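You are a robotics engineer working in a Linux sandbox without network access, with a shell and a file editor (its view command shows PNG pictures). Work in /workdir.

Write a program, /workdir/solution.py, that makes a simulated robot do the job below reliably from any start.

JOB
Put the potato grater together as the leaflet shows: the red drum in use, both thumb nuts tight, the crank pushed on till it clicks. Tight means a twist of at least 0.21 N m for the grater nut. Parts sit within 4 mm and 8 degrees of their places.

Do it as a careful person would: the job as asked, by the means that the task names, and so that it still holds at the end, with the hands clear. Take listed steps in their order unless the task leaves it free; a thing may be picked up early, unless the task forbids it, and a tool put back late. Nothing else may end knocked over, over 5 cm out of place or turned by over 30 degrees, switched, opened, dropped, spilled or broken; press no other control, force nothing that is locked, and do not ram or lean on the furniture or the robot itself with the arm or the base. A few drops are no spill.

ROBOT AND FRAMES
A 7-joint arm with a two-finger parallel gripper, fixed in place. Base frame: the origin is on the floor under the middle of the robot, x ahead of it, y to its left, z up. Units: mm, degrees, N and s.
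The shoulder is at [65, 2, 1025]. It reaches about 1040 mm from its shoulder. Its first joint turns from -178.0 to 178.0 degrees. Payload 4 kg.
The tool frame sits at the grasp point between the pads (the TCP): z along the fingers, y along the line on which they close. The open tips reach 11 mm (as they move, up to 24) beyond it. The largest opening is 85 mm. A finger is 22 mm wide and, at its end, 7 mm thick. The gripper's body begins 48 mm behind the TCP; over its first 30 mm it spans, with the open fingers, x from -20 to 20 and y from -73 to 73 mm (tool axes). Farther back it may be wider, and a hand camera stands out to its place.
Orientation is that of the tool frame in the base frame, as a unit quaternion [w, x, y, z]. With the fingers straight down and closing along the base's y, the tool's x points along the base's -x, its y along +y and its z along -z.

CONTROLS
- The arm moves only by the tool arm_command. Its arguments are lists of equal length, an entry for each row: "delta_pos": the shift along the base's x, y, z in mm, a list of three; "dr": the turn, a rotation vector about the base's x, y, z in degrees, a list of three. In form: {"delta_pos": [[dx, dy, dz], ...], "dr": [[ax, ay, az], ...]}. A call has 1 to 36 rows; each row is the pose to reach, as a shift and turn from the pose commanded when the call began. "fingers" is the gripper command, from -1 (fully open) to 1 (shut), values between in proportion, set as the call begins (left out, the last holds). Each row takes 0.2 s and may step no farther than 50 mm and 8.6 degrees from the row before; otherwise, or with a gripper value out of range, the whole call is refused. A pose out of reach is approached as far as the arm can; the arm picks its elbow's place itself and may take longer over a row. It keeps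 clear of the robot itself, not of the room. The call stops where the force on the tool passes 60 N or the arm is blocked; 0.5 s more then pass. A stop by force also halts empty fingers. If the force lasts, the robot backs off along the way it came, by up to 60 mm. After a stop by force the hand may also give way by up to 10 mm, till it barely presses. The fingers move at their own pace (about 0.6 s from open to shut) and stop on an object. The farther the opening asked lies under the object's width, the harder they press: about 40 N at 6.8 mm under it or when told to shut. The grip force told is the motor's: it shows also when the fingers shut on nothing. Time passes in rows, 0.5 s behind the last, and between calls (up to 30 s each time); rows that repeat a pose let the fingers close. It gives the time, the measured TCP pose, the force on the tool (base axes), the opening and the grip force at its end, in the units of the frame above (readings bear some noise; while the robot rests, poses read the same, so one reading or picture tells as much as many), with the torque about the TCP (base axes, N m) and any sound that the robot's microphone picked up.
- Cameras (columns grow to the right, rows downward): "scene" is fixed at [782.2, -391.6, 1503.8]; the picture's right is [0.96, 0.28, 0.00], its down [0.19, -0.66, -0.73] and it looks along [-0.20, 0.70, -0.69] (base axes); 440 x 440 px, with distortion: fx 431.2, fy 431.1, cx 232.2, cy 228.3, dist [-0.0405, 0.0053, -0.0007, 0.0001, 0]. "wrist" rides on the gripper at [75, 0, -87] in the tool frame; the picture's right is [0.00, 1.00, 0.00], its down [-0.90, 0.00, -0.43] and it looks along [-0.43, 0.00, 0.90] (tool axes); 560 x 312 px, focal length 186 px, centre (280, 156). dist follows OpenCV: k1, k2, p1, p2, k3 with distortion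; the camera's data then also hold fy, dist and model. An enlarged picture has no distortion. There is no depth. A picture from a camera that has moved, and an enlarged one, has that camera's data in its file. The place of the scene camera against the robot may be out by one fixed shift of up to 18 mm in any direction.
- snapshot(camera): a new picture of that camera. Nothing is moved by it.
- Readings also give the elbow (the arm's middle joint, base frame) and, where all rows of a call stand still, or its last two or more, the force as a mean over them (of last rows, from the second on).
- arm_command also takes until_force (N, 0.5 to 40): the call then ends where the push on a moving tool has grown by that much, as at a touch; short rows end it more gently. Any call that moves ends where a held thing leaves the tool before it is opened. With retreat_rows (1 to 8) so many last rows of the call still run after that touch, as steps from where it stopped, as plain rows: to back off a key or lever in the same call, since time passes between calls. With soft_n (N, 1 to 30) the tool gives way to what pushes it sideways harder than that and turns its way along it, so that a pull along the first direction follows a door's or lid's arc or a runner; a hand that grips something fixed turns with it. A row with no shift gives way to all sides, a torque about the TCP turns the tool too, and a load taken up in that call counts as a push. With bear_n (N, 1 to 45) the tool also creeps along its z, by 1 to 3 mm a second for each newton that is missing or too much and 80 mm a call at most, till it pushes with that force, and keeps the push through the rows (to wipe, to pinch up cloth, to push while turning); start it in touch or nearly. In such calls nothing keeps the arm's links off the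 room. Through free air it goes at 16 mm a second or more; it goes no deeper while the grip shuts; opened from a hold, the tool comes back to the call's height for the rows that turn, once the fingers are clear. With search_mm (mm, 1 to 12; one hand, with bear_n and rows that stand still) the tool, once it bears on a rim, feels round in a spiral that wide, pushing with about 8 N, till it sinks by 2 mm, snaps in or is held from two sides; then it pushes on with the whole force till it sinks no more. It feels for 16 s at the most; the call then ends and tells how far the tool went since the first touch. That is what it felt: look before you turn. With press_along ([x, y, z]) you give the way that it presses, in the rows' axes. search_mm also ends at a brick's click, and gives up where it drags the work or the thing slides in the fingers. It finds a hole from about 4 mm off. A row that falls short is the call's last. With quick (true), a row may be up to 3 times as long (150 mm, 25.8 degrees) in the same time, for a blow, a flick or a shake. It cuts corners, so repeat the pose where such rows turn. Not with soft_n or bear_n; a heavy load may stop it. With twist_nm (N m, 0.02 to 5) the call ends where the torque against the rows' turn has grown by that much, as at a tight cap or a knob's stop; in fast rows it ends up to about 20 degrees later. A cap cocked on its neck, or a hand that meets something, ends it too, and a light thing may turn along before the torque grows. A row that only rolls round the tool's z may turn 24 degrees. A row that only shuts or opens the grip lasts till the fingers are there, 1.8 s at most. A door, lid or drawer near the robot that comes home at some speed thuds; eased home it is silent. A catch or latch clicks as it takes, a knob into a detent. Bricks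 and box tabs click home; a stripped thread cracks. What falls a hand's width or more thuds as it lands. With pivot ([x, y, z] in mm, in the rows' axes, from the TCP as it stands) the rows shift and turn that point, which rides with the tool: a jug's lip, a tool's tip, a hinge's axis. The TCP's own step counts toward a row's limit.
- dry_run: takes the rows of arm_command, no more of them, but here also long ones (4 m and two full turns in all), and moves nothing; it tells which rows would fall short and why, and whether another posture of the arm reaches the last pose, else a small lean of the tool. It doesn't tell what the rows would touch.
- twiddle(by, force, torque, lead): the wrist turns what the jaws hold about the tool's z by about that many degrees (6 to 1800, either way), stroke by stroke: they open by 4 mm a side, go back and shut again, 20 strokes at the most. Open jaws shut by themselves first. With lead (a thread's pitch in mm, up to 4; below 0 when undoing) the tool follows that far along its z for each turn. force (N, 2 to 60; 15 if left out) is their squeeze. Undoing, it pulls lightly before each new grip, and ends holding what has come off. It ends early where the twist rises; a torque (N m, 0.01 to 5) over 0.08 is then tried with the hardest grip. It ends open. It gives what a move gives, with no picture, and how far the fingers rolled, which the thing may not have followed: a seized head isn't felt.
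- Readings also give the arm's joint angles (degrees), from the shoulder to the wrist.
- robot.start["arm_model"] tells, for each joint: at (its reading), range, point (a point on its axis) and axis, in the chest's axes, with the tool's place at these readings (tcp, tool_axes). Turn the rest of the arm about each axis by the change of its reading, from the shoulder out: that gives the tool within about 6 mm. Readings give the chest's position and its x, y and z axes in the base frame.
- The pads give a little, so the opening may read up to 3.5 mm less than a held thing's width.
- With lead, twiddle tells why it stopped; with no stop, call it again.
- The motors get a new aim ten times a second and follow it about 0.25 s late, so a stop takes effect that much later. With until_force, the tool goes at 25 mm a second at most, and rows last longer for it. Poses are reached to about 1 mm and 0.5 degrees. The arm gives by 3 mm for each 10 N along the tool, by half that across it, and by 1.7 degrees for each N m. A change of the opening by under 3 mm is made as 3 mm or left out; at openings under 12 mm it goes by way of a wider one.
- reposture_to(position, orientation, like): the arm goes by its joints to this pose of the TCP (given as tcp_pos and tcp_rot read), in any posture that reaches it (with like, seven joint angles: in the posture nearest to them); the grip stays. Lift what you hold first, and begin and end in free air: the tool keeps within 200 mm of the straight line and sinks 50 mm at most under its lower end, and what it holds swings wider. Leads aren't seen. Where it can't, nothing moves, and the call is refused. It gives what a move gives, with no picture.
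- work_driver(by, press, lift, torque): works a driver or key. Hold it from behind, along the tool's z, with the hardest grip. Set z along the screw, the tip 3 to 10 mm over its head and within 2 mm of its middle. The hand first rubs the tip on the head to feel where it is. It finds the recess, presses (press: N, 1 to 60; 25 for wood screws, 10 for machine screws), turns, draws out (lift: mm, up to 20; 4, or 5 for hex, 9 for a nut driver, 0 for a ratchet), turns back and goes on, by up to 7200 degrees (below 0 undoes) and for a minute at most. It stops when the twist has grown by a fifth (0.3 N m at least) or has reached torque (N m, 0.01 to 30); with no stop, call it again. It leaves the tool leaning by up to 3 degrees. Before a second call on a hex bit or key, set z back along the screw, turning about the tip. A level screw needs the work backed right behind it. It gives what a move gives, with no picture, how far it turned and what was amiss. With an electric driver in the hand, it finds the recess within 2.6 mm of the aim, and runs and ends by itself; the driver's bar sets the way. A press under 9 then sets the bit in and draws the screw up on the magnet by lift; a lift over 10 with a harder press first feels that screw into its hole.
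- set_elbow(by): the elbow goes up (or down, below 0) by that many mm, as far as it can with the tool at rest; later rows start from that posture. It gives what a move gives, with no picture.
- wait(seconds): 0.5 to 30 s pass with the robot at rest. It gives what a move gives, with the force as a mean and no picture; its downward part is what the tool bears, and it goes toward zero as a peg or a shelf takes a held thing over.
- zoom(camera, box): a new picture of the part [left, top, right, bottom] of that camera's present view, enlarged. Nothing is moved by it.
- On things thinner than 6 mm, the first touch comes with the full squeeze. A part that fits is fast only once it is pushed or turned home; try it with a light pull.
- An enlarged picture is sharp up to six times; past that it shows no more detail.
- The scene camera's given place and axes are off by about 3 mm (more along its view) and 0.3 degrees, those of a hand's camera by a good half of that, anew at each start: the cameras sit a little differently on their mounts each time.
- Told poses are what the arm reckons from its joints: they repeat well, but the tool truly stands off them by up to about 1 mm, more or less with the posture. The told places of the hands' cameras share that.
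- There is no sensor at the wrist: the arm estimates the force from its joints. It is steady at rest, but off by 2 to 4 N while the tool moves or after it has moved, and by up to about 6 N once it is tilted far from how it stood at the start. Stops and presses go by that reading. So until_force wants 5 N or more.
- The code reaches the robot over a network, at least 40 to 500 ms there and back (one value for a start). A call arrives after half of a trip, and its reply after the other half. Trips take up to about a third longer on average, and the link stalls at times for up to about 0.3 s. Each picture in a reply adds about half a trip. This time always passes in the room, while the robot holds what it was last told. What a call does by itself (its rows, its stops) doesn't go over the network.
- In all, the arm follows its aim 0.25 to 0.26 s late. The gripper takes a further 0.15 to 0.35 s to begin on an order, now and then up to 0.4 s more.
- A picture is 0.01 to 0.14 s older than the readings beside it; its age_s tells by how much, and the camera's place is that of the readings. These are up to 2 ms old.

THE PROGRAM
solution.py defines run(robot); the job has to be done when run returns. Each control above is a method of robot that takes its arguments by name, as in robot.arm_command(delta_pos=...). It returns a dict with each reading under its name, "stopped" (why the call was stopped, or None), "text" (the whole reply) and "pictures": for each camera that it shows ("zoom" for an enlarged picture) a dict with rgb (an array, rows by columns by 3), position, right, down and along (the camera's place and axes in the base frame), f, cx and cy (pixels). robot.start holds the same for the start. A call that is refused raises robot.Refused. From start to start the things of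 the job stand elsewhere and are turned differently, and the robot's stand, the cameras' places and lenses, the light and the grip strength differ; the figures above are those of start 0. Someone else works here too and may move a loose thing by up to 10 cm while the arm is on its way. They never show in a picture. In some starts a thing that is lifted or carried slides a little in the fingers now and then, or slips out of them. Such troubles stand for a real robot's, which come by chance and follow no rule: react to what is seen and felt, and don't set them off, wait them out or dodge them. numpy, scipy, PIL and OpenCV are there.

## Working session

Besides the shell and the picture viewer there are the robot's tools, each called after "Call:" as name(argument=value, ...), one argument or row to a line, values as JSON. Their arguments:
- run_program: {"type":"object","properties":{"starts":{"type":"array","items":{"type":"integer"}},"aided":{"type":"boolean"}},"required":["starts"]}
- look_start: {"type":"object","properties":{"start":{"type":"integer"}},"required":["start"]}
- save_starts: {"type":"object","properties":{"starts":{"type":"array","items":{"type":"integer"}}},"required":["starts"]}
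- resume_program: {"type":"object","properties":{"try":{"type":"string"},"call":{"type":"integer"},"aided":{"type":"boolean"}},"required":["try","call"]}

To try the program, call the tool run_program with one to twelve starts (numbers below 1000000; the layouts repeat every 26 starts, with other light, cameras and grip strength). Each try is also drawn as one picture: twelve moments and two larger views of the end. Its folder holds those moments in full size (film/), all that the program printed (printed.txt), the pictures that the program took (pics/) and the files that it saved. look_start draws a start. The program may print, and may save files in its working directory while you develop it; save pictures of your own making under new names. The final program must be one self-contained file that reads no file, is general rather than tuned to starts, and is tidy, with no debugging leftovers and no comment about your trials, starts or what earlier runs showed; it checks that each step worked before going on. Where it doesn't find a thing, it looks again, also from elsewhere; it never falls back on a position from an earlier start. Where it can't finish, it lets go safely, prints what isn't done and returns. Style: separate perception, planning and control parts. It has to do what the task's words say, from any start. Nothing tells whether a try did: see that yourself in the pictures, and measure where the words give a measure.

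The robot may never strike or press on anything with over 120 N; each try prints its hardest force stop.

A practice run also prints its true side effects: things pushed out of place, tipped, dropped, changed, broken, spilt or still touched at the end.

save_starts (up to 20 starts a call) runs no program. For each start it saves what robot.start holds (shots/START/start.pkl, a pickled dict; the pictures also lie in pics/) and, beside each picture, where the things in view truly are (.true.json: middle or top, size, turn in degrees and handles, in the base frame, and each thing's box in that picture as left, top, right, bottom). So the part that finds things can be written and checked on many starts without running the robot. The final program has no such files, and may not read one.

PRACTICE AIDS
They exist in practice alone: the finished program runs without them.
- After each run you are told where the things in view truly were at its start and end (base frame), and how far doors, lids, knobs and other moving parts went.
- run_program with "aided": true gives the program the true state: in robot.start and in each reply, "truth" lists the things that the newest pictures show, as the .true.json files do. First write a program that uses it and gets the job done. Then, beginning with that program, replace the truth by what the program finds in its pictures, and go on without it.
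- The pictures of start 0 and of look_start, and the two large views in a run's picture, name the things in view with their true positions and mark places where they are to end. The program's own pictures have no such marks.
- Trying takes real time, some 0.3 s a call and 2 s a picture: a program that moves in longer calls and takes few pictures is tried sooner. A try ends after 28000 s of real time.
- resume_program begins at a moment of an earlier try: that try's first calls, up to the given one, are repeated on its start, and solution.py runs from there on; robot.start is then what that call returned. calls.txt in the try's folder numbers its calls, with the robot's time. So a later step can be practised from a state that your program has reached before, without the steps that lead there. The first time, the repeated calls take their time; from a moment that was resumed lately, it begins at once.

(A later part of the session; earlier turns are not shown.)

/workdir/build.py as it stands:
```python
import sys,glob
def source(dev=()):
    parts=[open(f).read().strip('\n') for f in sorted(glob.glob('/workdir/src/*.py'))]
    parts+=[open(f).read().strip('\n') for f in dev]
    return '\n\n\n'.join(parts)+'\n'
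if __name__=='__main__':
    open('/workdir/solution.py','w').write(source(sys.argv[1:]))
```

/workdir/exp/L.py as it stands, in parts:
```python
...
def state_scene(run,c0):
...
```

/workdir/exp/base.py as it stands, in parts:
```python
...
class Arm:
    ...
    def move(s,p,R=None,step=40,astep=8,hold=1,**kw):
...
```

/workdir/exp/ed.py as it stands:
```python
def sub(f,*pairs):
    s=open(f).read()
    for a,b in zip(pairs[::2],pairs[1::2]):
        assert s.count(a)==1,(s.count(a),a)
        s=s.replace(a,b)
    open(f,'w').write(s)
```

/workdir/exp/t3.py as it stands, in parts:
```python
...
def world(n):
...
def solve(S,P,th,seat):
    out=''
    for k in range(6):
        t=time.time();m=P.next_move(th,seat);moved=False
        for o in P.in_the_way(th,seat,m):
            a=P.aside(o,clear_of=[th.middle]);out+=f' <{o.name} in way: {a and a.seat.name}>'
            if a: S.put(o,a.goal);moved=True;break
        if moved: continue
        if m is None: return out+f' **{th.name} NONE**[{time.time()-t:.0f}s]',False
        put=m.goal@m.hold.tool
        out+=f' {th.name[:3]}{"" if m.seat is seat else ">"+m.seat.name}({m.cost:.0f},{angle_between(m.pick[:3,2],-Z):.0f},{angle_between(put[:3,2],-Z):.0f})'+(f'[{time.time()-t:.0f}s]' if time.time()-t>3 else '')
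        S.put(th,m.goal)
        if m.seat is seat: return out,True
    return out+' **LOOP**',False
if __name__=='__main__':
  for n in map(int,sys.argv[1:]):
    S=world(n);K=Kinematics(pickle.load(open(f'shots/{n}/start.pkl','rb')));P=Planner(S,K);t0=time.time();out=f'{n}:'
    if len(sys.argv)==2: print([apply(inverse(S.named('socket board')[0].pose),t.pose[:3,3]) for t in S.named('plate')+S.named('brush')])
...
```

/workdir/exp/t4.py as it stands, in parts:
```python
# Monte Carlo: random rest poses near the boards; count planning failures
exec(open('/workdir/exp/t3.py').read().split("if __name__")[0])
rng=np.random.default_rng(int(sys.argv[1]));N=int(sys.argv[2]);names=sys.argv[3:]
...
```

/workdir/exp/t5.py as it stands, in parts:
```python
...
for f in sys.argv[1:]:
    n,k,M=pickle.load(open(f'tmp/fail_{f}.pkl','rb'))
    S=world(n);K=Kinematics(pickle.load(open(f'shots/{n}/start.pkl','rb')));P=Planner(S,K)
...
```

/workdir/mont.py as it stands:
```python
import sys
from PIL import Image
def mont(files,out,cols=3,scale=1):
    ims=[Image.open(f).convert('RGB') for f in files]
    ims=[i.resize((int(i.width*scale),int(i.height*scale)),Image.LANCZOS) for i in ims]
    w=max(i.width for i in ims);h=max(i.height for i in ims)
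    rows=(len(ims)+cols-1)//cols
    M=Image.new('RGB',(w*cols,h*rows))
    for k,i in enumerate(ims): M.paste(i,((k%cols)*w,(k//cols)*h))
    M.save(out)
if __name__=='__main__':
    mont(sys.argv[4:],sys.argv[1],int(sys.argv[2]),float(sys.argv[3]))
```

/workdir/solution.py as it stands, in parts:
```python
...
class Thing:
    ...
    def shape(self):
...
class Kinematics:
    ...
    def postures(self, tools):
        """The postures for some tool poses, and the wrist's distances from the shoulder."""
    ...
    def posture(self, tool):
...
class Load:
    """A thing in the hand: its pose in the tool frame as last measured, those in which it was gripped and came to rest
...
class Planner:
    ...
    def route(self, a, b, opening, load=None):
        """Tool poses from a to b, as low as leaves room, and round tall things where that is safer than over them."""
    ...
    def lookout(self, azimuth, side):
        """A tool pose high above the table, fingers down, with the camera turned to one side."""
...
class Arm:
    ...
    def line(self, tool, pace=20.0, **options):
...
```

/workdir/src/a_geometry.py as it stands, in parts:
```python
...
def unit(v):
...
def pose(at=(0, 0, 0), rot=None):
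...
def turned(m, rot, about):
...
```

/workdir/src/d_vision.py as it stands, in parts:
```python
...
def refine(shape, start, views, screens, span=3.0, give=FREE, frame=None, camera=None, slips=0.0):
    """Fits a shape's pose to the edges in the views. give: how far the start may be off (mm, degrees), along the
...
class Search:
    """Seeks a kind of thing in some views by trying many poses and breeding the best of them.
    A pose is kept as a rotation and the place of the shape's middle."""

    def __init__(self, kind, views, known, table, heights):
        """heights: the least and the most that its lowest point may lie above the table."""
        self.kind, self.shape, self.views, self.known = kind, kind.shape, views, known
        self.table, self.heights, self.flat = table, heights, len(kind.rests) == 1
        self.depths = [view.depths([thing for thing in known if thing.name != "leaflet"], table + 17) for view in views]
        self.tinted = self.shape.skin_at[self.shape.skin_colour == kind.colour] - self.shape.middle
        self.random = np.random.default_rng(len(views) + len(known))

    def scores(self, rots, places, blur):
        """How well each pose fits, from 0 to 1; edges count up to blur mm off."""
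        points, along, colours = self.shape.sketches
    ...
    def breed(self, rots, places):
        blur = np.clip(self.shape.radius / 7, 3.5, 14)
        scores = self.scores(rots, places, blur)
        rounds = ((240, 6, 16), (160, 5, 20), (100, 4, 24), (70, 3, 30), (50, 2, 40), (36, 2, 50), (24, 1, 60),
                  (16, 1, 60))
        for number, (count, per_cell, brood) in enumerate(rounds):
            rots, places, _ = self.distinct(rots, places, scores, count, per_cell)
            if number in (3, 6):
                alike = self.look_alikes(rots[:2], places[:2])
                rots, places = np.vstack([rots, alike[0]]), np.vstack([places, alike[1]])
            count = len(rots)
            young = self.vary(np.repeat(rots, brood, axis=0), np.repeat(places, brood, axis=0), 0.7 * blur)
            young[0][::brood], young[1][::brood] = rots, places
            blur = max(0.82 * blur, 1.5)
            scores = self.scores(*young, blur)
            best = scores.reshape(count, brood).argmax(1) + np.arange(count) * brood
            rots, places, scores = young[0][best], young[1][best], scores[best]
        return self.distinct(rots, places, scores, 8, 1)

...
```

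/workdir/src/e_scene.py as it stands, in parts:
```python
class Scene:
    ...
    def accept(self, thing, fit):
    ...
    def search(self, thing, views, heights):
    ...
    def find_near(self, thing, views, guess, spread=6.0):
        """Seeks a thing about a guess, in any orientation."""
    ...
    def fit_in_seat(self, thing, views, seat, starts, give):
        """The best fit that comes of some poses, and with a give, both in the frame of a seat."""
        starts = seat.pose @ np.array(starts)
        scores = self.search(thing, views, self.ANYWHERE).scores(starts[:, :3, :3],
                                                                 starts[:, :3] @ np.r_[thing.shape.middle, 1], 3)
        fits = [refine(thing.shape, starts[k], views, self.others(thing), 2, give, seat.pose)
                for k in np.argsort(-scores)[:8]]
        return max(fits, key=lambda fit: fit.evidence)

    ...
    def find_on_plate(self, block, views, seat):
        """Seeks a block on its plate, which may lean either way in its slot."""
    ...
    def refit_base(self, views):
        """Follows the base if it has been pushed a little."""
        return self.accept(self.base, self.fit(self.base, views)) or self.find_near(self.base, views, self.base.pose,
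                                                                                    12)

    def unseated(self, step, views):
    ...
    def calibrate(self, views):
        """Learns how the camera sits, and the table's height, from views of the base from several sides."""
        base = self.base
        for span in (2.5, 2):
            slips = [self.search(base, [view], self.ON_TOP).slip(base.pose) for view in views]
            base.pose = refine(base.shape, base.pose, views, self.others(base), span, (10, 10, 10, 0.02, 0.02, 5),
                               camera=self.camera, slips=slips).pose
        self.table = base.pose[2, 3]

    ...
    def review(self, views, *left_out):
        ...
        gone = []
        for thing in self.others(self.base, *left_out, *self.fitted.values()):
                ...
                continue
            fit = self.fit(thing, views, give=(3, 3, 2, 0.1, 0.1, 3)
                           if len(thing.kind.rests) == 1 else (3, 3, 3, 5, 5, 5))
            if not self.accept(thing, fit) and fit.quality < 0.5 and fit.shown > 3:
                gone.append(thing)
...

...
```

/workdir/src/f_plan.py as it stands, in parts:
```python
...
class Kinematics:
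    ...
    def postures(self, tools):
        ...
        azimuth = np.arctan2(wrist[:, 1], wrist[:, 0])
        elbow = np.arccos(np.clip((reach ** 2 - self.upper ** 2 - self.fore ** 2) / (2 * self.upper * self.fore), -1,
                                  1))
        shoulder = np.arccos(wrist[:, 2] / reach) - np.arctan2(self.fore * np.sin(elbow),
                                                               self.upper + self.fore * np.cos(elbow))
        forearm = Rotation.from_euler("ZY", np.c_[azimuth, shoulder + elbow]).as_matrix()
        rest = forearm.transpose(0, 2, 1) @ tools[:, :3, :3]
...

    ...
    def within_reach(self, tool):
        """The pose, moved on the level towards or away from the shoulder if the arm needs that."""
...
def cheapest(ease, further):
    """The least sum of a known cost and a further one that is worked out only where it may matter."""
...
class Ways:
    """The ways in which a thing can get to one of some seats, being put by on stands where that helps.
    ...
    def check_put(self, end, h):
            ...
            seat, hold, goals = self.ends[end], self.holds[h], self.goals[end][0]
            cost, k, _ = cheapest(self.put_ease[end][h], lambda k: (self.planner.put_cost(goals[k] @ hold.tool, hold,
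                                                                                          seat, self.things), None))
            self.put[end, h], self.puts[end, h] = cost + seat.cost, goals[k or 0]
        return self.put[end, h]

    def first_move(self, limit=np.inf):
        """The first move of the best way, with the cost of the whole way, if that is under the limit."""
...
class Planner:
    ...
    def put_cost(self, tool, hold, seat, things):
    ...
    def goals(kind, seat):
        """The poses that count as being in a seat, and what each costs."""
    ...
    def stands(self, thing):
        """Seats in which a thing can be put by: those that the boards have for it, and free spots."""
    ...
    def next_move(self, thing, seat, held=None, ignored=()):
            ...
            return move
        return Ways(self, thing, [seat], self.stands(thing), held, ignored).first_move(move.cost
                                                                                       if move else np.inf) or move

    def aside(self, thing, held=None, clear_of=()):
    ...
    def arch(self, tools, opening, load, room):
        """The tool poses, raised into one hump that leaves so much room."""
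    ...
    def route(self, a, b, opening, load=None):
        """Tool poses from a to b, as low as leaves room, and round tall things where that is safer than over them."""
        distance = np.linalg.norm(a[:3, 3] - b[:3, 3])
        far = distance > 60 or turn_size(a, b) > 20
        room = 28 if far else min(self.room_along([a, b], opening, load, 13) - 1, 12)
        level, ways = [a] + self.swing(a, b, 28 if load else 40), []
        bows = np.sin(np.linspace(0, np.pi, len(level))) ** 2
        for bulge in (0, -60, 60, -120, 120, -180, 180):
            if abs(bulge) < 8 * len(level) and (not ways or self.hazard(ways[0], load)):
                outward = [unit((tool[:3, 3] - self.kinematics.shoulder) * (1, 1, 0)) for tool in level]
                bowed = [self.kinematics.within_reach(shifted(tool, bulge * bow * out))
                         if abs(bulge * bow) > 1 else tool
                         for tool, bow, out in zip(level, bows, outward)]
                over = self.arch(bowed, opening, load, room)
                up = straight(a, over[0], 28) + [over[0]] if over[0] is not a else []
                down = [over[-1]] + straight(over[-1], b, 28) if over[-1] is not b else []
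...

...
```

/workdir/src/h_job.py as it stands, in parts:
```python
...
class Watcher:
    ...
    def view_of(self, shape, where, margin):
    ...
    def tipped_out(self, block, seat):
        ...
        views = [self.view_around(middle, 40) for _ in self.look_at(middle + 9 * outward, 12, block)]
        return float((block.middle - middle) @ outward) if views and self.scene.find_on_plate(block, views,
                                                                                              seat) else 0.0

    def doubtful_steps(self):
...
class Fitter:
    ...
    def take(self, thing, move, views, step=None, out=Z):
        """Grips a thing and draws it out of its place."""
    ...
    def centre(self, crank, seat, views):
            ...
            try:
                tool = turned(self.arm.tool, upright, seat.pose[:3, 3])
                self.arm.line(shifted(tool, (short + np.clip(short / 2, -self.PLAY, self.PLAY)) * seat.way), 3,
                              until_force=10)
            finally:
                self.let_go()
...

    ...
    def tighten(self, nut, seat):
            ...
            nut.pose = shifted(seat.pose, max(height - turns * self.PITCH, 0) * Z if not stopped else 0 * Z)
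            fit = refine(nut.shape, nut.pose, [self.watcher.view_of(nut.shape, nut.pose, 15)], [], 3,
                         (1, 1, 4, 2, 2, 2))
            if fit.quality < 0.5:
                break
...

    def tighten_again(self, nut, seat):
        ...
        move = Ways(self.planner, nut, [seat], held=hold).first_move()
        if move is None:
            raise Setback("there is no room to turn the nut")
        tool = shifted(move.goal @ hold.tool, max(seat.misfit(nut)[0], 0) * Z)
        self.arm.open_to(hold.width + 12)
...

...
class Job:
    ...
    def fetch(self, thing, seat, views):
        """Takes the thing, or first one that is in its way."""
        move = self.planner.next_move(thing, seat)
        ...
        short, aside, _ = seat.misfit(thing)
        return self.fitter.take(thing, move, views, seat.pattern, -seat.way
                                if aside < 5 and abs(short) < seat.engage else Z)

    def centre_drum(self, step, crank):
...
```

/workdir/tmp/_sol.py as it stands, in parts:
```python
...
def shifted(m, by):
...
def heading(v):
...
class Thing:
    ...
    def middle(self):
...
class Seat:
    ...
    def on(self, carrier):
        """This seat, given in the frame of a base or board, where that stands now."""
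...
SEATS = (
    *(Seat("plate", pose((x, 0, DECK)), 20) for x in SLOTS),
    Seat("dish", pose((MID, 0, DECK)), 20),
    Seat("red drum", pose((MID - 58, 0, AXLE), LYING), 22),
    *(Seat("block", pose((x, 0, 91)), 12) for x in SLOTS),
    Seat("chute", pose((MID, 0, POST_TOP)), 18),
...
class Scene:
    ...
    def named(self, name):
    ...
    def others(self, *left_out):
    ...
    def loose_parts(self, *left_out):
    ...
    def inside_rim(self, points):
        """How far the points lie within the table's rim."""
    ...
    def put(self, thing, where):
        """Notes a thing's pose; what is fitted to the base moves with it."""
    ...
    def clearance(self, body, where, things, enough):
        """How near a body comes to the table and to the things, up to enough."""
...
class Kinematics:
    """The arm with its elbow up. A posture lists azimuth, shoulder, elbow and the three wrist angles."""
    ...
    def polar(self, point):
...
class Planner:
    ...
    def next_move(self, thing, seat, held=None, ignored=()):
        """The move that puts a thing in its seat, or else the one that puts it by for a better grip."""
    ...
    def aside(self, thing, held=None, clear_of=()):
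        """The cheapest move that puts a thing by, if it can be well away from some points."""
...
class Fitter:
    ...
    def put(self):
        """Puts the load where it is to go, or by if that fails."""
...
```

```bash
cd /workdir; export OMP_NUM_THREADS=1; (timeout 560 python3 exp/t4.py 11 170 > tmp/a.txt 2>&1 &); timeout 560 python3 exp/t4.py 12 170 > tmp/b.txt 2>&1; sleep 5; cat tmp/a.txt tmp/b.txt | cut -c1-200
```

```text
19 1 plate up [1. 0. 0.] r 304 h 10  **plate NONE**[1s]
   -> 45
19 4 block up [-0. -0. -1.] r 781 h 0  blo>spot(50,15,15)[5s] blo>spot(40,45,45)[4s] blo>spot(20,45,45)[4s] blo(4,0,0)
{'plate': (15, 16), 'nut': (19, 19), 'chute': (14, 14), 'block': (20, 20), 'pusher': (12, 12), 'crank': (21, 21), 'red drum': (14, 14), 'brush': (20, 20), 'blue drum': (15, 15), 'yellow drum': (12, 12
17 1 plate up [1. 0. 0.] r 285 h 0  **plate NONE**[1s]
   -> 21
0 0 plate up [0. 1. 0.] r 412 h 0  **plate NONE**[1s]
   -> 25
2 0 plate up [0. 1. 0.] r 179 h 0  **plate NONE**[1s]
   -> 37
0 0 plate up [0. 1. 0.] r 505 h 0  **plate NONE**[1s]
   -> 163
{'red drum': (11, 11), 'plate': (18, 22), 'blue drum': (13, 13), 'crank': (10, 10), 'nut': (28, 28), 'pusher': (15, 15), 'chute': (11, 11), 'yellow drum': (11, 11), 'brush': (9, 9), 'block': (30, 30),
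```

```bash
cd /workdir; cat > exp/t7.py <<'E'
exec(open('/workdir/exp/t3.py').read().split("if __name__")[0])
for f in sys.argv[1:]:
    n,k,M=pickle.load(open(f'tmp/fail_{f}.pkl','rb'));S=world(n);K=Kinematics(pickle.load(open(f'shots/{n}/start.pkl','rb')));P=Planner(S,K)
    for s0 in SEATS[:k]:
        th=[t for t in S.named(s0.name) if t not in S.fitted.values()][0];S.put(th,s0.on(S.base).pose);S.fitted[s0]=th
    th=[t for t in S.named(SEATS[k].name) if t not in S.fitted.values()][0];S.put(th,M);seat=SEATS[k].on(S.base)
    near=[(o.name,round(S.clearance(th.shape,shifted(M,300*Z),[Thing(o.name,o.kind,shifted(o.pose,300*Z))],60))) for o in S.others(th)]
    a=P.aside(th);allp=[o for o in S.others(th)]
    m=P.next_move(th,seat,ignored=allp);m2=P.next_move(th,seat,ignored=S.loose_parts(th))
    print(f,n,'r',round(K.polar(th.middle)[0]),'rim',S.inside_rim(th.middle[None]).round(),'az',round(heading(M[:3,2])-K.polar(th.middle)[1]),[x for x in near if x[1]<60],'aside',a and (a.seat.name,round(a.cost)),'alone',m and (m.seat.name,round(m.cost)),'no loose',m2 and round(m2.cost))
E
OMP_NUM_THREADS=1 python3 exp/t7.py 11_45 12_21 12_25 12_37 12_163
```

```text
11_45 19 r 304 rim [163.] az -77 [('socket board', 0), ('blue drum', 24), ('dish', 26), ('brush', 13), ('pusher', 36)] aside None alone ('spot', 31) no loose None
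12_21 17 r 285 rim [52.] az 41 [('base', 45), ('socket board', 6)] aside None alone ('plate', 25) no loose None
12_25 0 r 412 rim [53.] az 56 [('socket board', 18)] aside ('spot', 3) alone ('spot', 31) no loose 31
12_37 2 r 179 rim [39.] az -50 [('base', 31), ('socket board', 16)] aside None alone ('spot', 24) no loose None
12_163 0 r 505 rim [146.] az -170 [('base', 22), ('socket board', 35), ('blue drum', 29)] aside ('spot', 3) alone ('spot', 31) no loose 31
```

```bash
cd /workdir; python3 - <<'E'
exec(open('exp/ed.py').read())
sub('src/h_job.py','''        """Takes the thing, or first one that is in its way."""''','''        """Takes the thing, or first one that is in its way. With no whole way to its seat, it is to be put by."""''',
'''        if move is None:
            thing.pose = None
''','''        move = move or self.planner.aside(thing)
        if move is None:
            thing.pose = None
''',
'''        return self.fitter.take(thing, move, views, seat.pattern, -seat.way
                                if aside < 5 and abs(short) < seat.engage else Z)
''','''        out = -seat.way if aside < 5 and abs(short) < seat.engage else Z
        return self.fitter.take(thing, move, views, seat.pattern, out)
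''')
sub('exp/t3.py',"        if m is None: return","        if m is None: m=P.aside(th);out+=' ASIDE'\n        if m is None: return","range(6)","range(9)")
open('exp/t7.py','a').write("    print(solve(S,P,th,seat))\n")
E
export OMP_NUM_THREADS=1; python3 exp/t7.py 12_25 12_163;  (timeout 400 python3 exp/t4.py 21 60 plate > tmp/a.txt 2>&1 &); timeout 400 python3 exp/t4.py 22 60 plate dish > tmp/b.txt 2>&1; sleep 25; cat tmp/a.txt tmp/b.txt | grep -v '^   ->' | cut -c1-200
```

```text
12_25 0 r 412 rim [53.] az 56 [('socket board', 18)] aside ('spot', 3) alone ('spot', 31) no loose 31
(' ASIDE pla>spot(3,0,0) ASIDE pla>spot(3,0,0) ASIDE pla>spot(3,0,0) ASIDE pla>spot(3,0,0) ASIDE pla>spot(3,0,0) ASIDE pla>spot(3,0,0) ASIDE pla>spot(3,0,0) ASIDE pla>spot(3,0,0) ASIDE pla>spot(3,0,0) **LOOP**', False)
12_163 0 r 505 rim [146.] az -170 [('base', 22), ('socket board', 35), ('blue drum', 29)] aside ('spot', 3) alone ('spot', 31) no loose 31
(' ASIDE pla>spot(3,0,0) ASIDE pla>spot(3,0,0) ASIDE pla>spot(3,0,0) ASIDE pla>spot(3,0,0) ASIDE pla>spot(3,0,0) ASIDE pla>spot(3,0,0) ASIDE pla>spot(3,0,0) ASIDE pla>spot(3,0,0) ASIDE pla>spot(3,0,0) **LOOP**', False)
0 1 plate up [0. 1. 0.] r 458 h 0  ASIDE pla>spot(3,0,0) ASIDE pla>spot(3,0,0) ASIDE pla>spot(3,0,0) ASIDE pla>spot(3,0,0) ASIDE pla>spot(3,0,0) ASIDE pla>spot(3,0,0) ASIDE pla>spot(3,0,0) ASIDE pla>s
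{'plate': (59, 60)}
0 1 plate up [0. 1. 0.] r 465 h 10  ASIDE pla>spot(3,0,0) ASIDE pla>spot(3,0,0) ASIDE pla>spot(3,0,0) ASIDE pla>spot(3,0,0) ASIDE pla>spot(3,0,0) ASIDE pla>spot(3,0,0) ASIDE pla>spot(3,0,0) ASIDE pla>
17 2 dish up [-0. -0. -1.] r 283 h 10  dis>spot(40,15,15) dis>spot(30,45,45) dis>spot(16,45,45) dis(1,0,0)
0 0 plate up [0. 1. 0.] r 490 h 0  ASIDE pla>spot(3,0,0) ASIDE pla>spot(3,0,0) ASIDE pla>spot(3,0,0) ASIDE pla>spot(3,0,0) ASIDE pla>spot(3,0,0) ASIDE pla>spot(3,0,0) ASIDE pla>spot(3,0,0) ASIDE pla>s
{'plate': (45, 47), 'dish': (13, 13)}
```

```bash
cd /workdir; python3 - <<'E'
exec(open('exp/ed.py').read())
sub('src/h_job.py',''' With no whole way to its seat, it is to be put by."""''','"""',
'''        move = move or self.planner.aside(thing)
''','',
'''        return float((block.middle - middle) @ outward) if views and self.scene.find_on_plate(block, views,
                                                                                              seat) else 0.0
''','''        found = views and self.scene.find_on_plate(block, views, seat)
        return float((block.middle - middle) @ outward) if found else 0.0
''',
'''                tool = turned(self.arm.tool, upright, seat.pose[:3, 3])
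                self.arm.line(shifted(tool, (short + np.clip(short / 2, -self.PLAY, self.PLAY)) * seat.way), 3,
                              until_force=10)
''','''                tool = turned(self.arm.tool, upright, seat.pose[:3, 3])
                slide = short + np.clip(short / 2, -self.PLAY, self.PLAY)
                self.arm.line(shifted(tool, slide * seat.way), 3, until_force=10)
''',
'''            fit = refine(nut.shape, nut.pose, [self.watcher.view_of(nut.shape, nut.pose, 15)], [], 3,
                         (1, 1, 4, 2, 2, 2))
''','''            view = self.watcher.view_of(nut.shape, nut.pose, 15)
            fit = refine(nut.shape, nut.pose, [view], [], 3, (1, 1, 4, 2, 2, 2))
''')
sub('exp/t3.py',"        if m is None: m=P.aside(th);out+=' ASIDE'\n","")
sub('src/f_plan.py','''        elbow = np.arccos(np.clip((reach ** 2 - self.upper ** 2 - self.fore ** 2) / (2 * self.upper * self.fore), -1,
                                  1))
        shoulder = np.arccos(wrist[:, 2] / reach) - np.arctan2(self.fore * np.sin(elbow),
                                                               self.upper + self.fore * np.cos(elbow))
''','''        upper, fore = self.upper, self.fore
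        elbow = np.arccos(np.clip((reach ** 2 - upper ** 2 - fore ** 2) / (2 * upper * fore), -1, 1))
        shoulder = np.arccos(wrist[:, 2] / reach) - np.arctan2(fore * np.sin(elbow), upper + fore * np.cos(elbow))
''',
'''        return Ways(self, thing, [seat], self.stands(thing), held, ignored).first_move(move.cost
                                                                                       if move else np.inf) or move
''','''        detours = Ways(self, thing, [seat], self.stands(thing), held, ignored)
        return detours.first_move(move.cost if move else np.inf) or move
''',
'''            cost, k, _ = cheapest(self.put_ease[end][h], lambda k: (self.planner.put_cost(goals[k] @ hold.tool, hold,
                                                                                          seat, self.things), None))
''','''            tools = goals @ hold.tool
            cost, k, _ = cheapest(self.put_ease[end][h],
                                  lambda k: (self.planner.put_cost(tools[k], hold, seat, self.things), None))
''',
'''                outward = [unit((tool[:3, 3] - self.kinematics.shoulder) * (1, 1, 0)) for tool in level]
                bowed = [self.kinematics.within_reach(shifted(tool, bulge * bow * out))
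                         if abs(bulge * bow) > 1 else tool
                         for tool, bow, out in zip(level, bows, outward)]
                over = self.arch(bowed, opening, load, room)
''','''                over = self.arch(list(map(bowed, level, bulge * bows)), opening, load, room)
''',
'''than over them."""
        distance =''','''than over them."""
        def bowed(tool, by):
            outward = unit((tool[:3, 3] - self.kinematics.shoulder) * (1, 1, 0))
            return self.kinematics.within_reach(shifted(tool, by * outward)) if abs(by) > 1 else tool

        distance =''')
sub('src/e_scene.py','''        return self.accept(self.base, self.fit(self.base, views)) or self.find_near(self.base, views, self.base.pose,
                                                                                    12)
''','''        base = self.base
        return self.accept(base, self.fit(base, views)) or self.find_near(base, views, base.pose, 12)
''',
'''            fit = self.fit(thing, views, give=(3, 3, 2, 0.1, 0.1, 3)
                           if len(thing.kind.rests) == 1 else (3, 3, 3, 5, 5, 5))
''','''            give = (3, 3, 2, 0.1, 0.1, 3) if len(thing.kind.rests) == 1 else (3, 3, 3, 5, 5, 5)
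            fit = self.fit(thing, views, give=give)
''',
'''        scores = self.search(thing, views, self.ANYWHERE).scores(starts[:, :3, :3],
                                                                 starts[:, :3] @ np.r_[thing.shape.middle, 1], 3)
''','''        middles = starts[:, :3] @ np.r_[thing.shape.middle, 1]
        scores = self.search(thing, views, self.ANYWHERE).scores(starts[:, :3, :3], middles, 3)
''')
sub('src/d_vision.py','''        rounds = ((240, 6, 16), (160, 5, 20), (100, 4, 24), (70, 3, 30), (50, 2, 40), (36, 2, 50), (24, 1, 60),
                  (16, 1, 60))
        for number, (count, per_cell, brood) in enumerate(rounds):''','''        for number, (count, per_cell, brood) in enumerate(self.ROUNDS):''',
'''    A pose is kept as a rotation and the place of the shape's middle."""
''','''    A pose is kept as a rotation and the place of the shape's middle."""

    # For each round of breeding: the poses that are kept, how many of them may be alike, and the young of each.
    ROUNDS = ((240, 6, 16), (160, 5, 20), (100, 4, 24), (70, 3, 30), (50, 2, 40), (36, 2, 50), (24, 1, 60), (16, 1, 60))
''')
E
python3 wrap.py; python3 build.py; awk 'length>120' solution.py | wc -l; python3 -m pyflakes solution.py 2>&1 | head; sed -n 1,40p src/a_geometry.py; grep -n "^ \{40,\}" src/a_geometry.py; OMP_NUM_THREADS=1 python3 exp/t3.py 21 18; OMP_NUM_THREADS=1 timeout 200 python3 exp/r1.py 2>&1 | tail -3 | cut -c1-200
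```

```text
0
python3.13: No module named pyflakes
"""Puts the potato grater together as its leaflet shows.

The file has five sections: geometry, models of the parts, perception, planning and control.
Lengths are in mm, angles in degrees unless named otherwise; a pose is a 4 x 4 matrix.
"""
import contextlib
import functools
import itertools
from dataclasses import dataclass, field, replace

import cv2
import numpy as np
from scipy import ndimage
from scipy.spatial import ConvexHull, cKDTree
from scipy.spatial.transform import Rotation

# ======================================================================================
# Geometry
# ======================================================================================

X, Y, Z = np.eye(3)


def unit(v):
    v = np.asarray(v, float)
    return v / np.maximum(np.linalg.norm(v, axis=-1, keepdims=True), 1e-12)


def turn(axis, degrees):
    """The rotation matrix for a turn about an axis."""
    x, y, z = unit(axis)
    cross = np.array([[0, -z, y], [z, 0, -x], [-y, x, 0]])
    a = np.radians(degrees)
    return np.eye(3) + np.sin(a) * cross + (1 - np.cos(a)) * cross @ cross


def rotvec(rot):
    return Rotation.from_matrix(rot).as_rotvec(degrees=True)


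21: pla(1,15,15) pla(4,0,0) dis(2,1,0) red(2,16,15) blo(4,7,0) blo>spot(31,14,15)[4s] blo>spot(21,45,45)[3s] blo(4,0,0) chu(1,15,15) nut>spot(14,15,30) nut(0,0,0) nut>spot(10,21,15) nut(0,0,0) cra(6,13,15) pus(0,1,0) bru(0,1,0) blu(0,0,0) yel(0,0,0) 16s
18: pla(0,0,0) pla(0,0,0) dis(1,1,0) red(1,16,15) blo(4,1,0) blo(4,3,0) chu(0,0,0) nut(0,1,0) nut>spot(15,11,45) nut(0,0,0) cra(6,14,15) pus(0,1,0) bru(0,0,0) blu(11,47,45) yel(0,1,0) 8s
    A=np.array([r[1:] for r in R],float);L=A[:,-1]>0
                                           ~^^^^^^
IndexError: too many indices for array: array is 1-dimensional, but 2 were indexed
```

```bash
cd /workdir; export OMP_NUM_THREADS=1; head -c 600 exp/r1.py; cat > tmp/r.py <<'E'
exec(open('/workdir/exp/L.py').read())
import importlib.util
old={};exec(''.join(open(f).read() for f in sorted(glob.glob('src_v6/*.py'))),old:=dict(__name__='__main__'))
S,P=state_scene('032_start21',506);Q=old['Planner'](S,P.kinematics);th=S.named('nut')[0]
worst=0
for k,(a,b) in enumerate(((-70,20),(10,-50),(-30,-20),(15,-60))):
    A,B=[shifted(P.lookout(x,0),(-230-10*k)*Z) for x in (a,b)];load=Load(th,pose(20*Z),[],27,None,None)
    r,q=P.route(A,B,27,load),Q.route(A,B,27,load);worst=max(worst,np.abs(np.array(r)-np.array(q)).max())
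print('route diff',worst, np.abs(P.kinematics.posture(A)-old['Kinematics'].postures(P.kinematics,A[None])[0][0]).max())
E
python3 tmp/r.py; rm -rf src_v7; cp -r src src_v7; python3 build.py; md5sum solution.py
```

```text
# routes for every planned move on known worlds: room, height, rows, cpu
exec(open('/workdir/exp/t3.py').read().split("if __name__")[0])
def check(P,a,b,op,load,tag):
    t=time.time();way=P.route(a,b,op,load);dt=time.time()-t
    rows=[a]
    for T in way: rows+=straight(rows[-1],T,48,8.4)
    fine=[]
    for p,q in zip(rows,rows[1:]): fine+=straight(p,q,8,3)
    rooms=[P.room_along([T],op,load,40) for T in fine]
    ends=min(P.room_along([a],op,load,40),P.room_along([b],op,load,40))
    st=P.kinematics.strain(np.array(fine))
    top=max((apply(T@load.within,load.thing.shape.middle)[2] if loaroute diff 0 0.0
97bea5746999a9816e614f6f9eed7b9d  solution.py
```

Call:
run_program(
  starts=[39,40,41,42,43,44,45],
)

```text
start 39: the program ran to its end; ended at 1390 s after 638 calls; force stops 0; side effects: none; picture: runs/034_start39/film.png
truly, at the start (base frame, mm): grater base middle [340.0, 436.0, 807.0], turned -57.0 degrees; side plate middle [114.0, 563.0, 794.0], turned -48.0 degrees; bearing block middle [571.0, 85.0, 752.0], turned 132.0 degrees; fine drum middle [197.0, 772.0, 818.0], turned -66.0 degrees; side plate middle [154.0, 518.0, 794.0], turned -48.0 degrees; bearing block middle [583.0, 227.0, 762.0], turned -95.0 degrees; medium drum middle [278.0, 558.0, 768.0], turned 128.0 degrees; catch dish middle [38.0, 588.0, 765.0], turned 158.0 degrees; coarse drum middle [430.0, 176.0, 778.0], turned -135.0 degrees; feed chute middle [594.0, 339.0, 774.0], turned 45.0 degrees; potato pusher middle [144.0, 717.0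, 788.0], turned -48.0 degrees; drum brush middle [218.0, 642.0, 810.0], turned -48.0 degrees; grater nut middle [682.0, 230.0, 759.0], turned -53.0 degrees; grater nut middle [706.0, 284.0, 759.0], turned -45.0 degrees; grater crank middle [502.0, 249.0, 761.0], turned 45.0 degrees; socket board middle [176.0, 658.0, 757.0], turned -48.0 degrees
truly, at the end (base frame, mm): grater base middle [340.0, 436.0, 807.0], turned -57.0 degrees; side plate middle [336.0, 442.0, 798.0], turned -57.0 degrees; bearing block middle [386.0, 364.0, 843.0], turned -57.0 degrees; fine drum middle [260.0, 466.0, 824.0], turned -143.0 degrees; side plate middle [386.0, 363.0, 798.0], turned -57.0 degrees; bearing block middle [335.0, 442.0, 843.0], turned -57.0 degrees; medium drum middle [345.0, 521.0, 824.0], turned -59.0 degrees; catch dish middle [362.0, 403.0, 769.0], turned 123.0 degrees; coarse drum middle [368.0, 393.0, 825.0], turned -147.0 degrees; feed chute middle [362.0, 402.0, 881.0], turned -57.0 degrees; potato pusher middle [362.0, 404.0, 897.0], turned -57.0 degrees; drum brush middle [290.0, 513.0, 815.0], turned -48.0 degrees; grater nut middle [306.0, 367.0, 871.0], turned -20.0 degrees; grater nut middle [417.0, 439.0, 871.0], turned -1.0 degrees; grater crank middle [411.0, 322.0, 799.0], turned -147.0 degrees; potato grater leaflet middle [525.0, 744.0, 873.0], turned -50.0 degrees
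The grater is put together.

start 40: the program ran to its end; ended at 1353 s after 597 calls; force stops 0; side effects: none; picture: runs/034_start40/film.png
truly, at the start (base frame, mm): grater base middle [389.0, -102.0, 807.0], turned -67.0 degrees; side plate middle [343.0, 139.0, 794.0], turned -87.0 degrees; bearing block middle [286.0, -539.0, 762.0], turned 92.0 degrees; fine drum middle [519.0, 349.0, 767.0], turned 19.0 degrees; side plate middle [347.0, 79.0, 794.0], turned -87.0 degrees; bearing block middle [380.0, -471.0, 762.0], turned 74.0 degrees; medium drum middle [570.0, 70.0, 818.0], turned -178.0 degrees; catch dish middle [369.0, 238.0, 765.0], turned 176.0 degrees; coarse drum middle [310.0, -402.0, 778.0], turned -178.0 degrees; feed chute middle [559.0, -367.0, 774.0], turned -133.0 degrees; potato pusher middle [463.0, 241.0, 788.0], turned -87.0 degrees; drum brush middle [474.0, 136.0, 810.0], turned -87.0 degrees; grater nut middle [507.0, -504.0, 759.0], turned 155.0 degrees; grater nut middle [585.0, -510.0, 759.0], turned -88.0 degrees; grater crank middle [412.0, -397.0, 761.0], turned 2.0 degrees; parts board middle [437.0, -427.0, 747.0], turned -88.0 degrees
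truly, at the end (base frame, mm): grater base middle [389.0, -102.0, 807.0], turned -67.0 degrees; side plate middle [387.0, -96.0, 798.0], turned 113.0 degrees; bearing block middle [424.0, -182.0, 843.0], turned 113.0 degrees; fine drum middle [318.0, -58.0, 824.0], turned -78.0 degrees; side plate middle [423.0, -182.0, 798.0], turned 113.0 degrees; bearing block middle [387.0, -95.0, 843.0], turned 113.0 degrees; medium drum middle [409.0, -20.0, 824.0], turned 17.0 degrees; catch dish middle [406.0, -139.0, 769.0], turned 113.0 degrees; coarse drum middle [410.0, -149.0, 825.0], turned -157.0 degrees; feed chute middle [405.0, -138.0, 881.0], turned -68.0 degrees; potato pusher middle [406.0, -139.0, 897.0], turned -68.0 degrees; drum brush middle [354.0, -17.0, 815.0], turned 93.0 degrees; grater nut middle [344.0, -164.0, 871.0], turned -171.0 degrees; grater nut middle [466.0, -113.0, 871.0], turned -31.0 degrees; grater crank middle [440.0, -227.0, 799.0], turned -158.0 degrees; potato grater leaflet middle [782.0, -82.0, 873.0], turned -91.0 degrees
The grater is put together.

start 41: the program ran to its end; ended at 1463 s after 606 calls; force stops 0; side effects: none; picture: runs/034_start41/film.png
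truly, at the start (base frame, mm): grater base middle [405.0, -224.0, 807.0], turned 165.0 degrees; side plate middle [309.0, 36.0, 794.0], turned -81.0 degrees; bearing block middle [264.0, -623.0, 762.0], turned 33.0 degrees; fine drum middle [526.0, 141.0, 820.0], turned -81.0 degrees; side plate middle [319.0, -24.0, 794.0], turned -81.0 degrees; bearing block middle [323.0, -561.0, 762.0], turned -1.0 degrees; medium drum middle [465.0, 128.0, 777.0], turned 19.0 degrees; catch dish middle [304.0, 131.0, 765.0], turned -81.0 degrees; coarse drum middle [270.0, -501.0, 778.0], turned 179.0 degrees; feed chute middle [502.0, -506.0, 774.0], turned -1.0 degrees; potato pusher middle [409.0, 117.0, 788.0], turned -84.0 degrees; drum brush middle [439.0, 46.0, 810.0], turned -81.0 degrees; grater nut middle [411.0, -585.0, 759.0], turned -131.0 degrees; grater nut middle [539.0, -625.0, 759.0], turned -91.0 degrees; grater crank middle [373.0, -502.0, 761.0], turned -1.0 degrees; socket board middle [413.0, 82.0, 757.0], turned -81.0 degrees
truly, at the end (base frame, mm): grater base middle [405.0, -224.0, 807.0], turned 165.0 degrees; side plate middle [321.0, -203.0, 798.0], turned -15.0 degrees; bearing block middle [412.0, -226.0, 843.0], turned 166.0 degrees; fine drum middle [483.0, -193.0, 824.0], turned -7.0 degrees; side plate middle [411.0, -226.0, 798.0], turned -15.0 degrees; bearing block middle [321.0, -203.0, 843.0], turned -14.0 degrees; medium drum middle [458.0, -290.0, 824.0], turned -101.0 degrees; catch dish middle [366.0, -214.0, 769.0], turned 166.0 degrees; coarse drum middle [356.0, -211.0, 825.0], turned 76.0 degrees; feed chute middle [366.0, -214.0, 881.0], turned -14.0 degrees; potato pusher middle [366.0, -215.0, 897.0], turned 166.0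 degrees; drum brush middle [494.0, -248.0, 815.0], turned -81.0 degrees; grater nut middle [383.0, -151.0, 871.0], turned 63.0 degrees; grater nut middle [350.0, -278.0, 871.0], turned -89.0 degrees; grater crank middle [275.0, -193.0, 799.0], turned -104.0 degrees; parts board middle [396.0, -533.0, 747.0], turned -91.0 degrees
Setback in fitting the dish: the dish has been moved.
The grater is put together.

start 42: the program ran to its end; ended at 1344 s after 629 calls; force stops 0; side effects: none; picture: runs/034_start42/film.png
truly, at the start (base frame, mm): grater base middle [421.0, -136.0, 807.0], turned 30.0 degrees; side plate middle [330.0, 172.0, 794.0], turned -91.0 degrees; bearing block middle [210.0, -337.0, 749.0], turned 43.0 degrees; fine drum middle [454.0, 97.0, 818.0], turned 105.0 degrees; side plate middle [328.0, 112.0, 794.0], turned -91.0 degrees; bearing block middle [411.0, -469.0, 762.0], turned 127.0 degrees; medium drum middle [483.0, 194.0, 778.0], turned 122.0 degrees; catch dish middle [299.0, 256.0, 765.0], turned 25.0 degrees; coarse drum middle [280.0, -413.0, 778.0], turned -174.0 degrees; feed chute middle [510.0, -389.0, 774.0], turned 6.0 degrees; potato pusher middle [449.0, 265.0, 788.0], turned -105.0 degrees; drum brush middle [459.0, 159.0, 810.0], turned -91.0 degrees; grater nut middle [341.0, -527.0, 759.0], turned -102.0 degrees; grater nut middle [552.0, -514.0, 759.0], turned 62.0 degrees; grater crank middle [382.0, -402.0, 761.0], turned 6.0 degrees; parts board middle [409.0, -430.0, 747.0], turned -84.0 degrees
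truly, at the end (base frame, mm): grater base middle [421.0, -136.0, 807.0], turned 30.0 degrees; side plate middle [416.0, -140.0, 798.0], turned -150.0 degrees; bearing block middle [497.0, -92.0, 843.0], turned -149.0 degrees; fine drum middle [388.0, -213.0, 824.0], turned 89.0 degrees; side plate middle [497.0, -92.0, 798.0], turned -150.0 degrees; bearing block middle [415.0, -140.0, 843.0], turned -150.0 degrees; medium drum middle [338.0, -127.0, 824.0], turned -161.0 degrees; catch dish middle [457.0, -116.0, 769.0], turned -150.0 degrees; coarse drum middle [466.0, -111.0, 825.0], turned -60.0 degrees; feed chute middle [456.0, -115.0, 881.0], turned 30.0 degrees; potato pusher middle [456.0, -115.0, 897.0], turned -150.0 degrees; drum brush middle [342.0, -182.0, 815.0], turned -166.0 degrees; grater nut middle [489.0, -173.0, 871.0], turned -179.0 degrees; grater nut middle [423.0, -59.0, 871.0], turned 174.0 degrees; grater crank middle [537.0, -67.0, 799.0], turned 120.0 degrees; potato grater leaflet middle [733.0, -83.0, 873.0], turned -91.0 degrees
The grater is put together.

start 43: the program ran to its end; ended at 1313 s after 624 calls; force stops 0; side effects: none; picture: runs/034_start43/film.png
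truly, at the start (base frame, mm): grater base middle [487.0, -264.0, 807.0], turned -82.0 degrees; side plate middle [342.0, -25.0, 794.0], turned -83.0 degrees; bearing block middle [319.0, -671.0, 752.0], turned 82.0 degrees; fine drum middle [532.0, 102.0, 818.0], turned 27.0 degrees; side plate middle [349.0, -84.0, 794.0], turned -83.0 degrees; bearing block middle [446.0, -584.0, 762.0], turned -55.0 degrees; medium drum middle [543.0, -74.0, 818.0], turned 14.0 degrees; catch dish middle [341.0, 71.0, 765.0], turned -83.0 degrees; coarse drum middle [314.0, -510.0, 778.0], turned 175.0 degrees; feed chute middle [556.0, -516.0, 774.0], turned -172.0 degrees; potato pusher middle [455.0, 84.0, 788.0], turned -83.0 degrees; drum brush middle [472.0, -19.0, 810.0], turned -83.0 degrees; grater nut middle [467.0, -639.0, 759.0], turned 179.0 degrees; grater nut middle [563.0, -692.0, 751.0], turned 60.0 degrees; grater crank middle [417.0, -518.0, 761.0], turned -5.0 degrees; potato grater leaflet middle [795.0, -312.0, 873.0], turned -100.0 degrees
truly, at the end (base frame, mm): grater base middle [487.0, -264.0, 807.0], turned -82.0 degrees; side plate middle [499.0, -351.0, 798.0], turned -82.0 degrees; bearing block middle [500.0, -351.0, 843.0], turned 98.0 degrees; fine drum middle [429.0, -204.0, 824.0], turned 177.0 degrees; side plate middle [487.0, -258.0, 798.0], turned -82.0 degrees; bearing block middle [486.0, -257.0, 843.0], turned -82.0 degrees; medium drum middle [528.0, -190.0, 824.0], turned 29.0 degrees; catch dish middle [494.0, -304.0, 769.0], turned -83.0 degrees; coarse drum middle [495.0, -316.0, 825.0], turned -172.0 degrees; feed chute middle [494.0, -305.0, 881.0], turned -82.0 degrees; potato pusher middle [494.0, -304.0, 897.0],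 turned -82.0 degrees; drum brush middle [475.0, -173.0, 815.0], turned 97.0 degrees; grater nut middle [427.0, -313.0, 871.0], turned -149.0 degrees; grater nut middle [558.0, -295.0, 871.0], turned -82.0 degrees; grater crank middle [506.0, -399.0, 799.0], turned -177.0 degrees; potato grater leaflet middle [795.0, -312.0, 873.0], turned -100.0 degrees
The grater is put together.

start 44: the program ran to its end; ended at 1148 s after 601 calls; force stops 0; side effects: none; picture: runs/034_start44/film.png
truly, at the start (base frame, mm): grater base middle [377.0, -71.0, 807.0], turned -111.0 degrees; side plate middle [373.0, 235.0, 794.0], turned -95.0 degrees; bearing block middle [313.0, -472.0, 762.0], turned -179.0 degrees; fine drum middle [554.0, 310.0, 818.0], turned -72.0 degrees; side plate middle [368.0, 175.0, 794.0], turned -95.0 degrees; bearing block middle [428.0, -442.0, 762.0], turned -88.0 degrees; medium drum middle [538.0, 49.0, 767.0], turned 151.0 degrees; catch dish middle [362.0, 311.0, 765.0], turned 60.0 degrees; coarse drum middle [330.0, -334.0, 778.0], turned -179.0 degrees; feed chute middle [561.0, -328.0, 774.0], turned 1.0 degrees; potato pusher middle [476.0, 146.0, 788.0], turned -58.0 degrees; drum brush middle [502.0, 213.0, 810.0], turned -95.0 degrees; grater nut middle [370.0, -467.0, 759.0], turned 78.0 degrees; grater nut middle [588.0, -488.0, 752.0], turned 170.0 degrees; grater crank middle [432.0, -330.0, 761.0], turned 1.0 degrees; socket board middle [485.0, 255.0, 757.0], turned -95.0 degrees
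truly, at the end (base frame, mm): grater base middle [377.0, -71.0, 807.0], turned -111.0 degrees; side plate middle [380.0, -65.0, 798.0], turned -111.0 degrees; bearing block middle [379.0, -64.0, 843.0], turned 69.0 degrees; fine drum middle [355.0, 10.0, 824.0], turned -177.0 degrees; side plate middle [346.0, -152.0, 798.0], turned -111.0 degrees; bearing block middle [346.0, -153.0, 843.0], turned -111.0 degrees; medium drum middle [448.0, -26.0, 824.0], turned -10.0 degrees; catch dish middle [363.0, -108.0, 769.0], turned -111.0 degrees; coarse drum middle [358.0, -119.0, 825.0], turned 159.0 degrees; feed chute middle [362.0, -108.0, 881.0], turned 69.0 degrees; potato pusher middle [362.0, -109.0, 897.0], turned -112.0 degrees; drum brush middle [410.0, 14.0, 814.0], turned -95.0 degrees; grater nut middle [301.0, -84.0, 871.0], turned 167.0 degrees; grater nut middle [424.0, -132.0, 871.0], turned -118.0 degrees; grater crank middle [329.0, -198.0, 799.0], turned -21.0 degrees
The grater is put together.

start 45: the program ran to its end; ended at 1311 s after 616 calls; force stops 0; side effects: none; picture: runs/034_start45/film.png
truly, at the start (base frame, mm): grater base middle [335.0, -282.0, 807.0], turned -81.0 degrees; side plate middle [279.0, 8.0, 794.0], turned -87.0 degrees; bearing block middle [268.0, -640.0, 762.0], turned 140.0 degrees; fine drum middle [640.0, 110.0, 767.0], turned 91.0 degrees; side plate middle [282.0, -51.0, 794.0], turned -87.0 degrees; bearing block middle [515.0, -643.0, 762.0], turned -69.0 degrees; medium drum middle [436.0, -86.0, 808.0], turned 116.0 degrees; catch dish middle [281.0, 89.0, 765.0], turned 148.0 degrees; coarse drum middle [278.0, -530.0, 778.0], turned 180.0 degrees; feed chute middle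 [510.0, -530.0, 774.0], turned 0.0 degrees; potato pusher middle [399.0, 110.0, 788.0], turned -87.0 degrees; drum brush middle [409.0, 5.0, 810.0], turned -87.0 degrees; grater nut middle [410.0, -599.0, 759.0], turned 22.0 degrees; grater nut middle [569.0, -690.0, 751.0], turned 160.0 degrees; grater crank middle [381.0, -529.0, 761.0], turned 0.0 degrees; socket board middle [387.0, 44.0, 757.0], turned -87.0 degrees
truly, at the end (base frame, mm): grater base middle [335.0, -282.0, 807.0], turned -81.0 degrees; side plate middle [347.0, -368.0, 798.0], turned 99.0 degrees; fine drum middle [275.0, -223.0, 824.0], turned 103.0 degrees; side plate middle [333.0, -276.0, 798.0], turned -81.0 degrees; bearing block middle [347.0, -368.0, 843.0], turned -81.0 degrees; medium drum middle [374.0, -208.0, 824.0], turned 161.0 degrees; catch dish middle [341.0, -322.0, 769.0], turned 99.0 degrees; coarse drum middle [341.0, -331.0, 825.0], turned -171.0 degrees; feed chute middle [341.0, -322.0, 881.0], turned 99.0 degrees; potato pusher middle [341.0, -323.0, 897.0], turned -81.0 degrees; drum brush middle [321.0, -192.0, 815.0], turned 93.0 degrees; grater nut middle [275.0, -332.0, 871.0], turned 125.0 degrees; grater nut middle [406.0, -312.0, 871.0], turned 177.0 degrees; grater crank middle [356.0, -413.0, 799.0], turned 9.0 degrees; parts board middle [405.0, -560.0, 747.0], turned -90.0 degrees
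The grater is put together.
```

```bash
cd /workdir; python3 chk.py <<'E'
39:340 436 -57;336 442 798;386 364 843;260 466 824;386 363 798;335 442 843;345 521 824;362 403 769;368 393 825;362 402 881;362 404 897;290 513 815;306 367 871;417 439 871;411 322 799
40:389 -102 -67;387 -96 798;424 -182 843;318 -58 824;423 -182 798;387 -95 843;409 -20 824;406 -139 769;410 -149 825;405 -138 881;406 -139 897;354 -17 815;344 -164 871;466 -113 871;440 -227 799
41:405 -224 165.5;321 -203 798;412 -226 843;483 -193 824;411 -226 798;321 -203 843;458 -290 824;366 -214 769;356 -211 825;366 -214 881;366 -215 897;494 -248 815;383 -151 871;350 -278 871;275 -193 799
42:421 -136 30;416 -140 798;497 -92 843;388 -213 824;497 -92 798;415 -140 843;338 -127 824;457 -116 769;466 -111 825;456 -115 881;456 -115 897;342 -182 815;489 -173 871;423 -59 871;537 -67 799
43:487 -264 -82;499 -351 798;500 -351 843;429 -204 824;487 -258 798;486 -257 843;528 -190 824;494 -304 769;495 -316 825;494 -305 881;494 -304 897;475 -173 815;427 -313 871;558 -295 871;506 -399 799
44:377 -71 -111;380 -65 798;379 -64 843;355 10 824;346 -152 798;346 -153 843;448 -26 824;363 -108 769;358 -119 825;362 -108 881;362 -109 897;410 14 814;301 -84 871;424 -132 871;329 -198 799
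45:335 -282 -81;347 -368 798;275 -223 824;333 -276 798;347 -368 843;374 -208 824;341 -322 769;341 -331 825;341 -322 881;341 -323 897;321 -192 815;275 -332 871;406 -312 871;356 -413 799
E
python3 mont.py tmp/m.png 2 1 $(ls runs/034_start45/pics/*zoom.png | tail -2) $(ls runs/034_start44/pics/*zoom.png | tail -2)
```

```text
39 14 seen; worst [(2.7, 'crank'), (2.2, 'block'), (2.0, 'pusher')] missing []
40 14 seen; worst [(2.4, 'crank'), (2.0, 'yellow'), (1.4, 'red')] missing []
41 14 seen; worst [(2.5, 'crank'), (1.2, 'pusher'), (1.2, 'plate')] missing []
42 14 seen; worst [(2.3, 'crank'), (1.3, 'red'), (1.0, 'plate')] missing []
43 14 seen; worst [(2.8, 'crank'), (2.2, 'red'), (1.6, 'chute')] missing []
44 14 seen; worst [(2.4, 'crank'), (1.2, 'red'), (1.2, 'nut')] missing []
45 13 seen; worst [(2.1, 'red'), (1.7, 'plate'), (1.7, 'block')] missing ['block']
```

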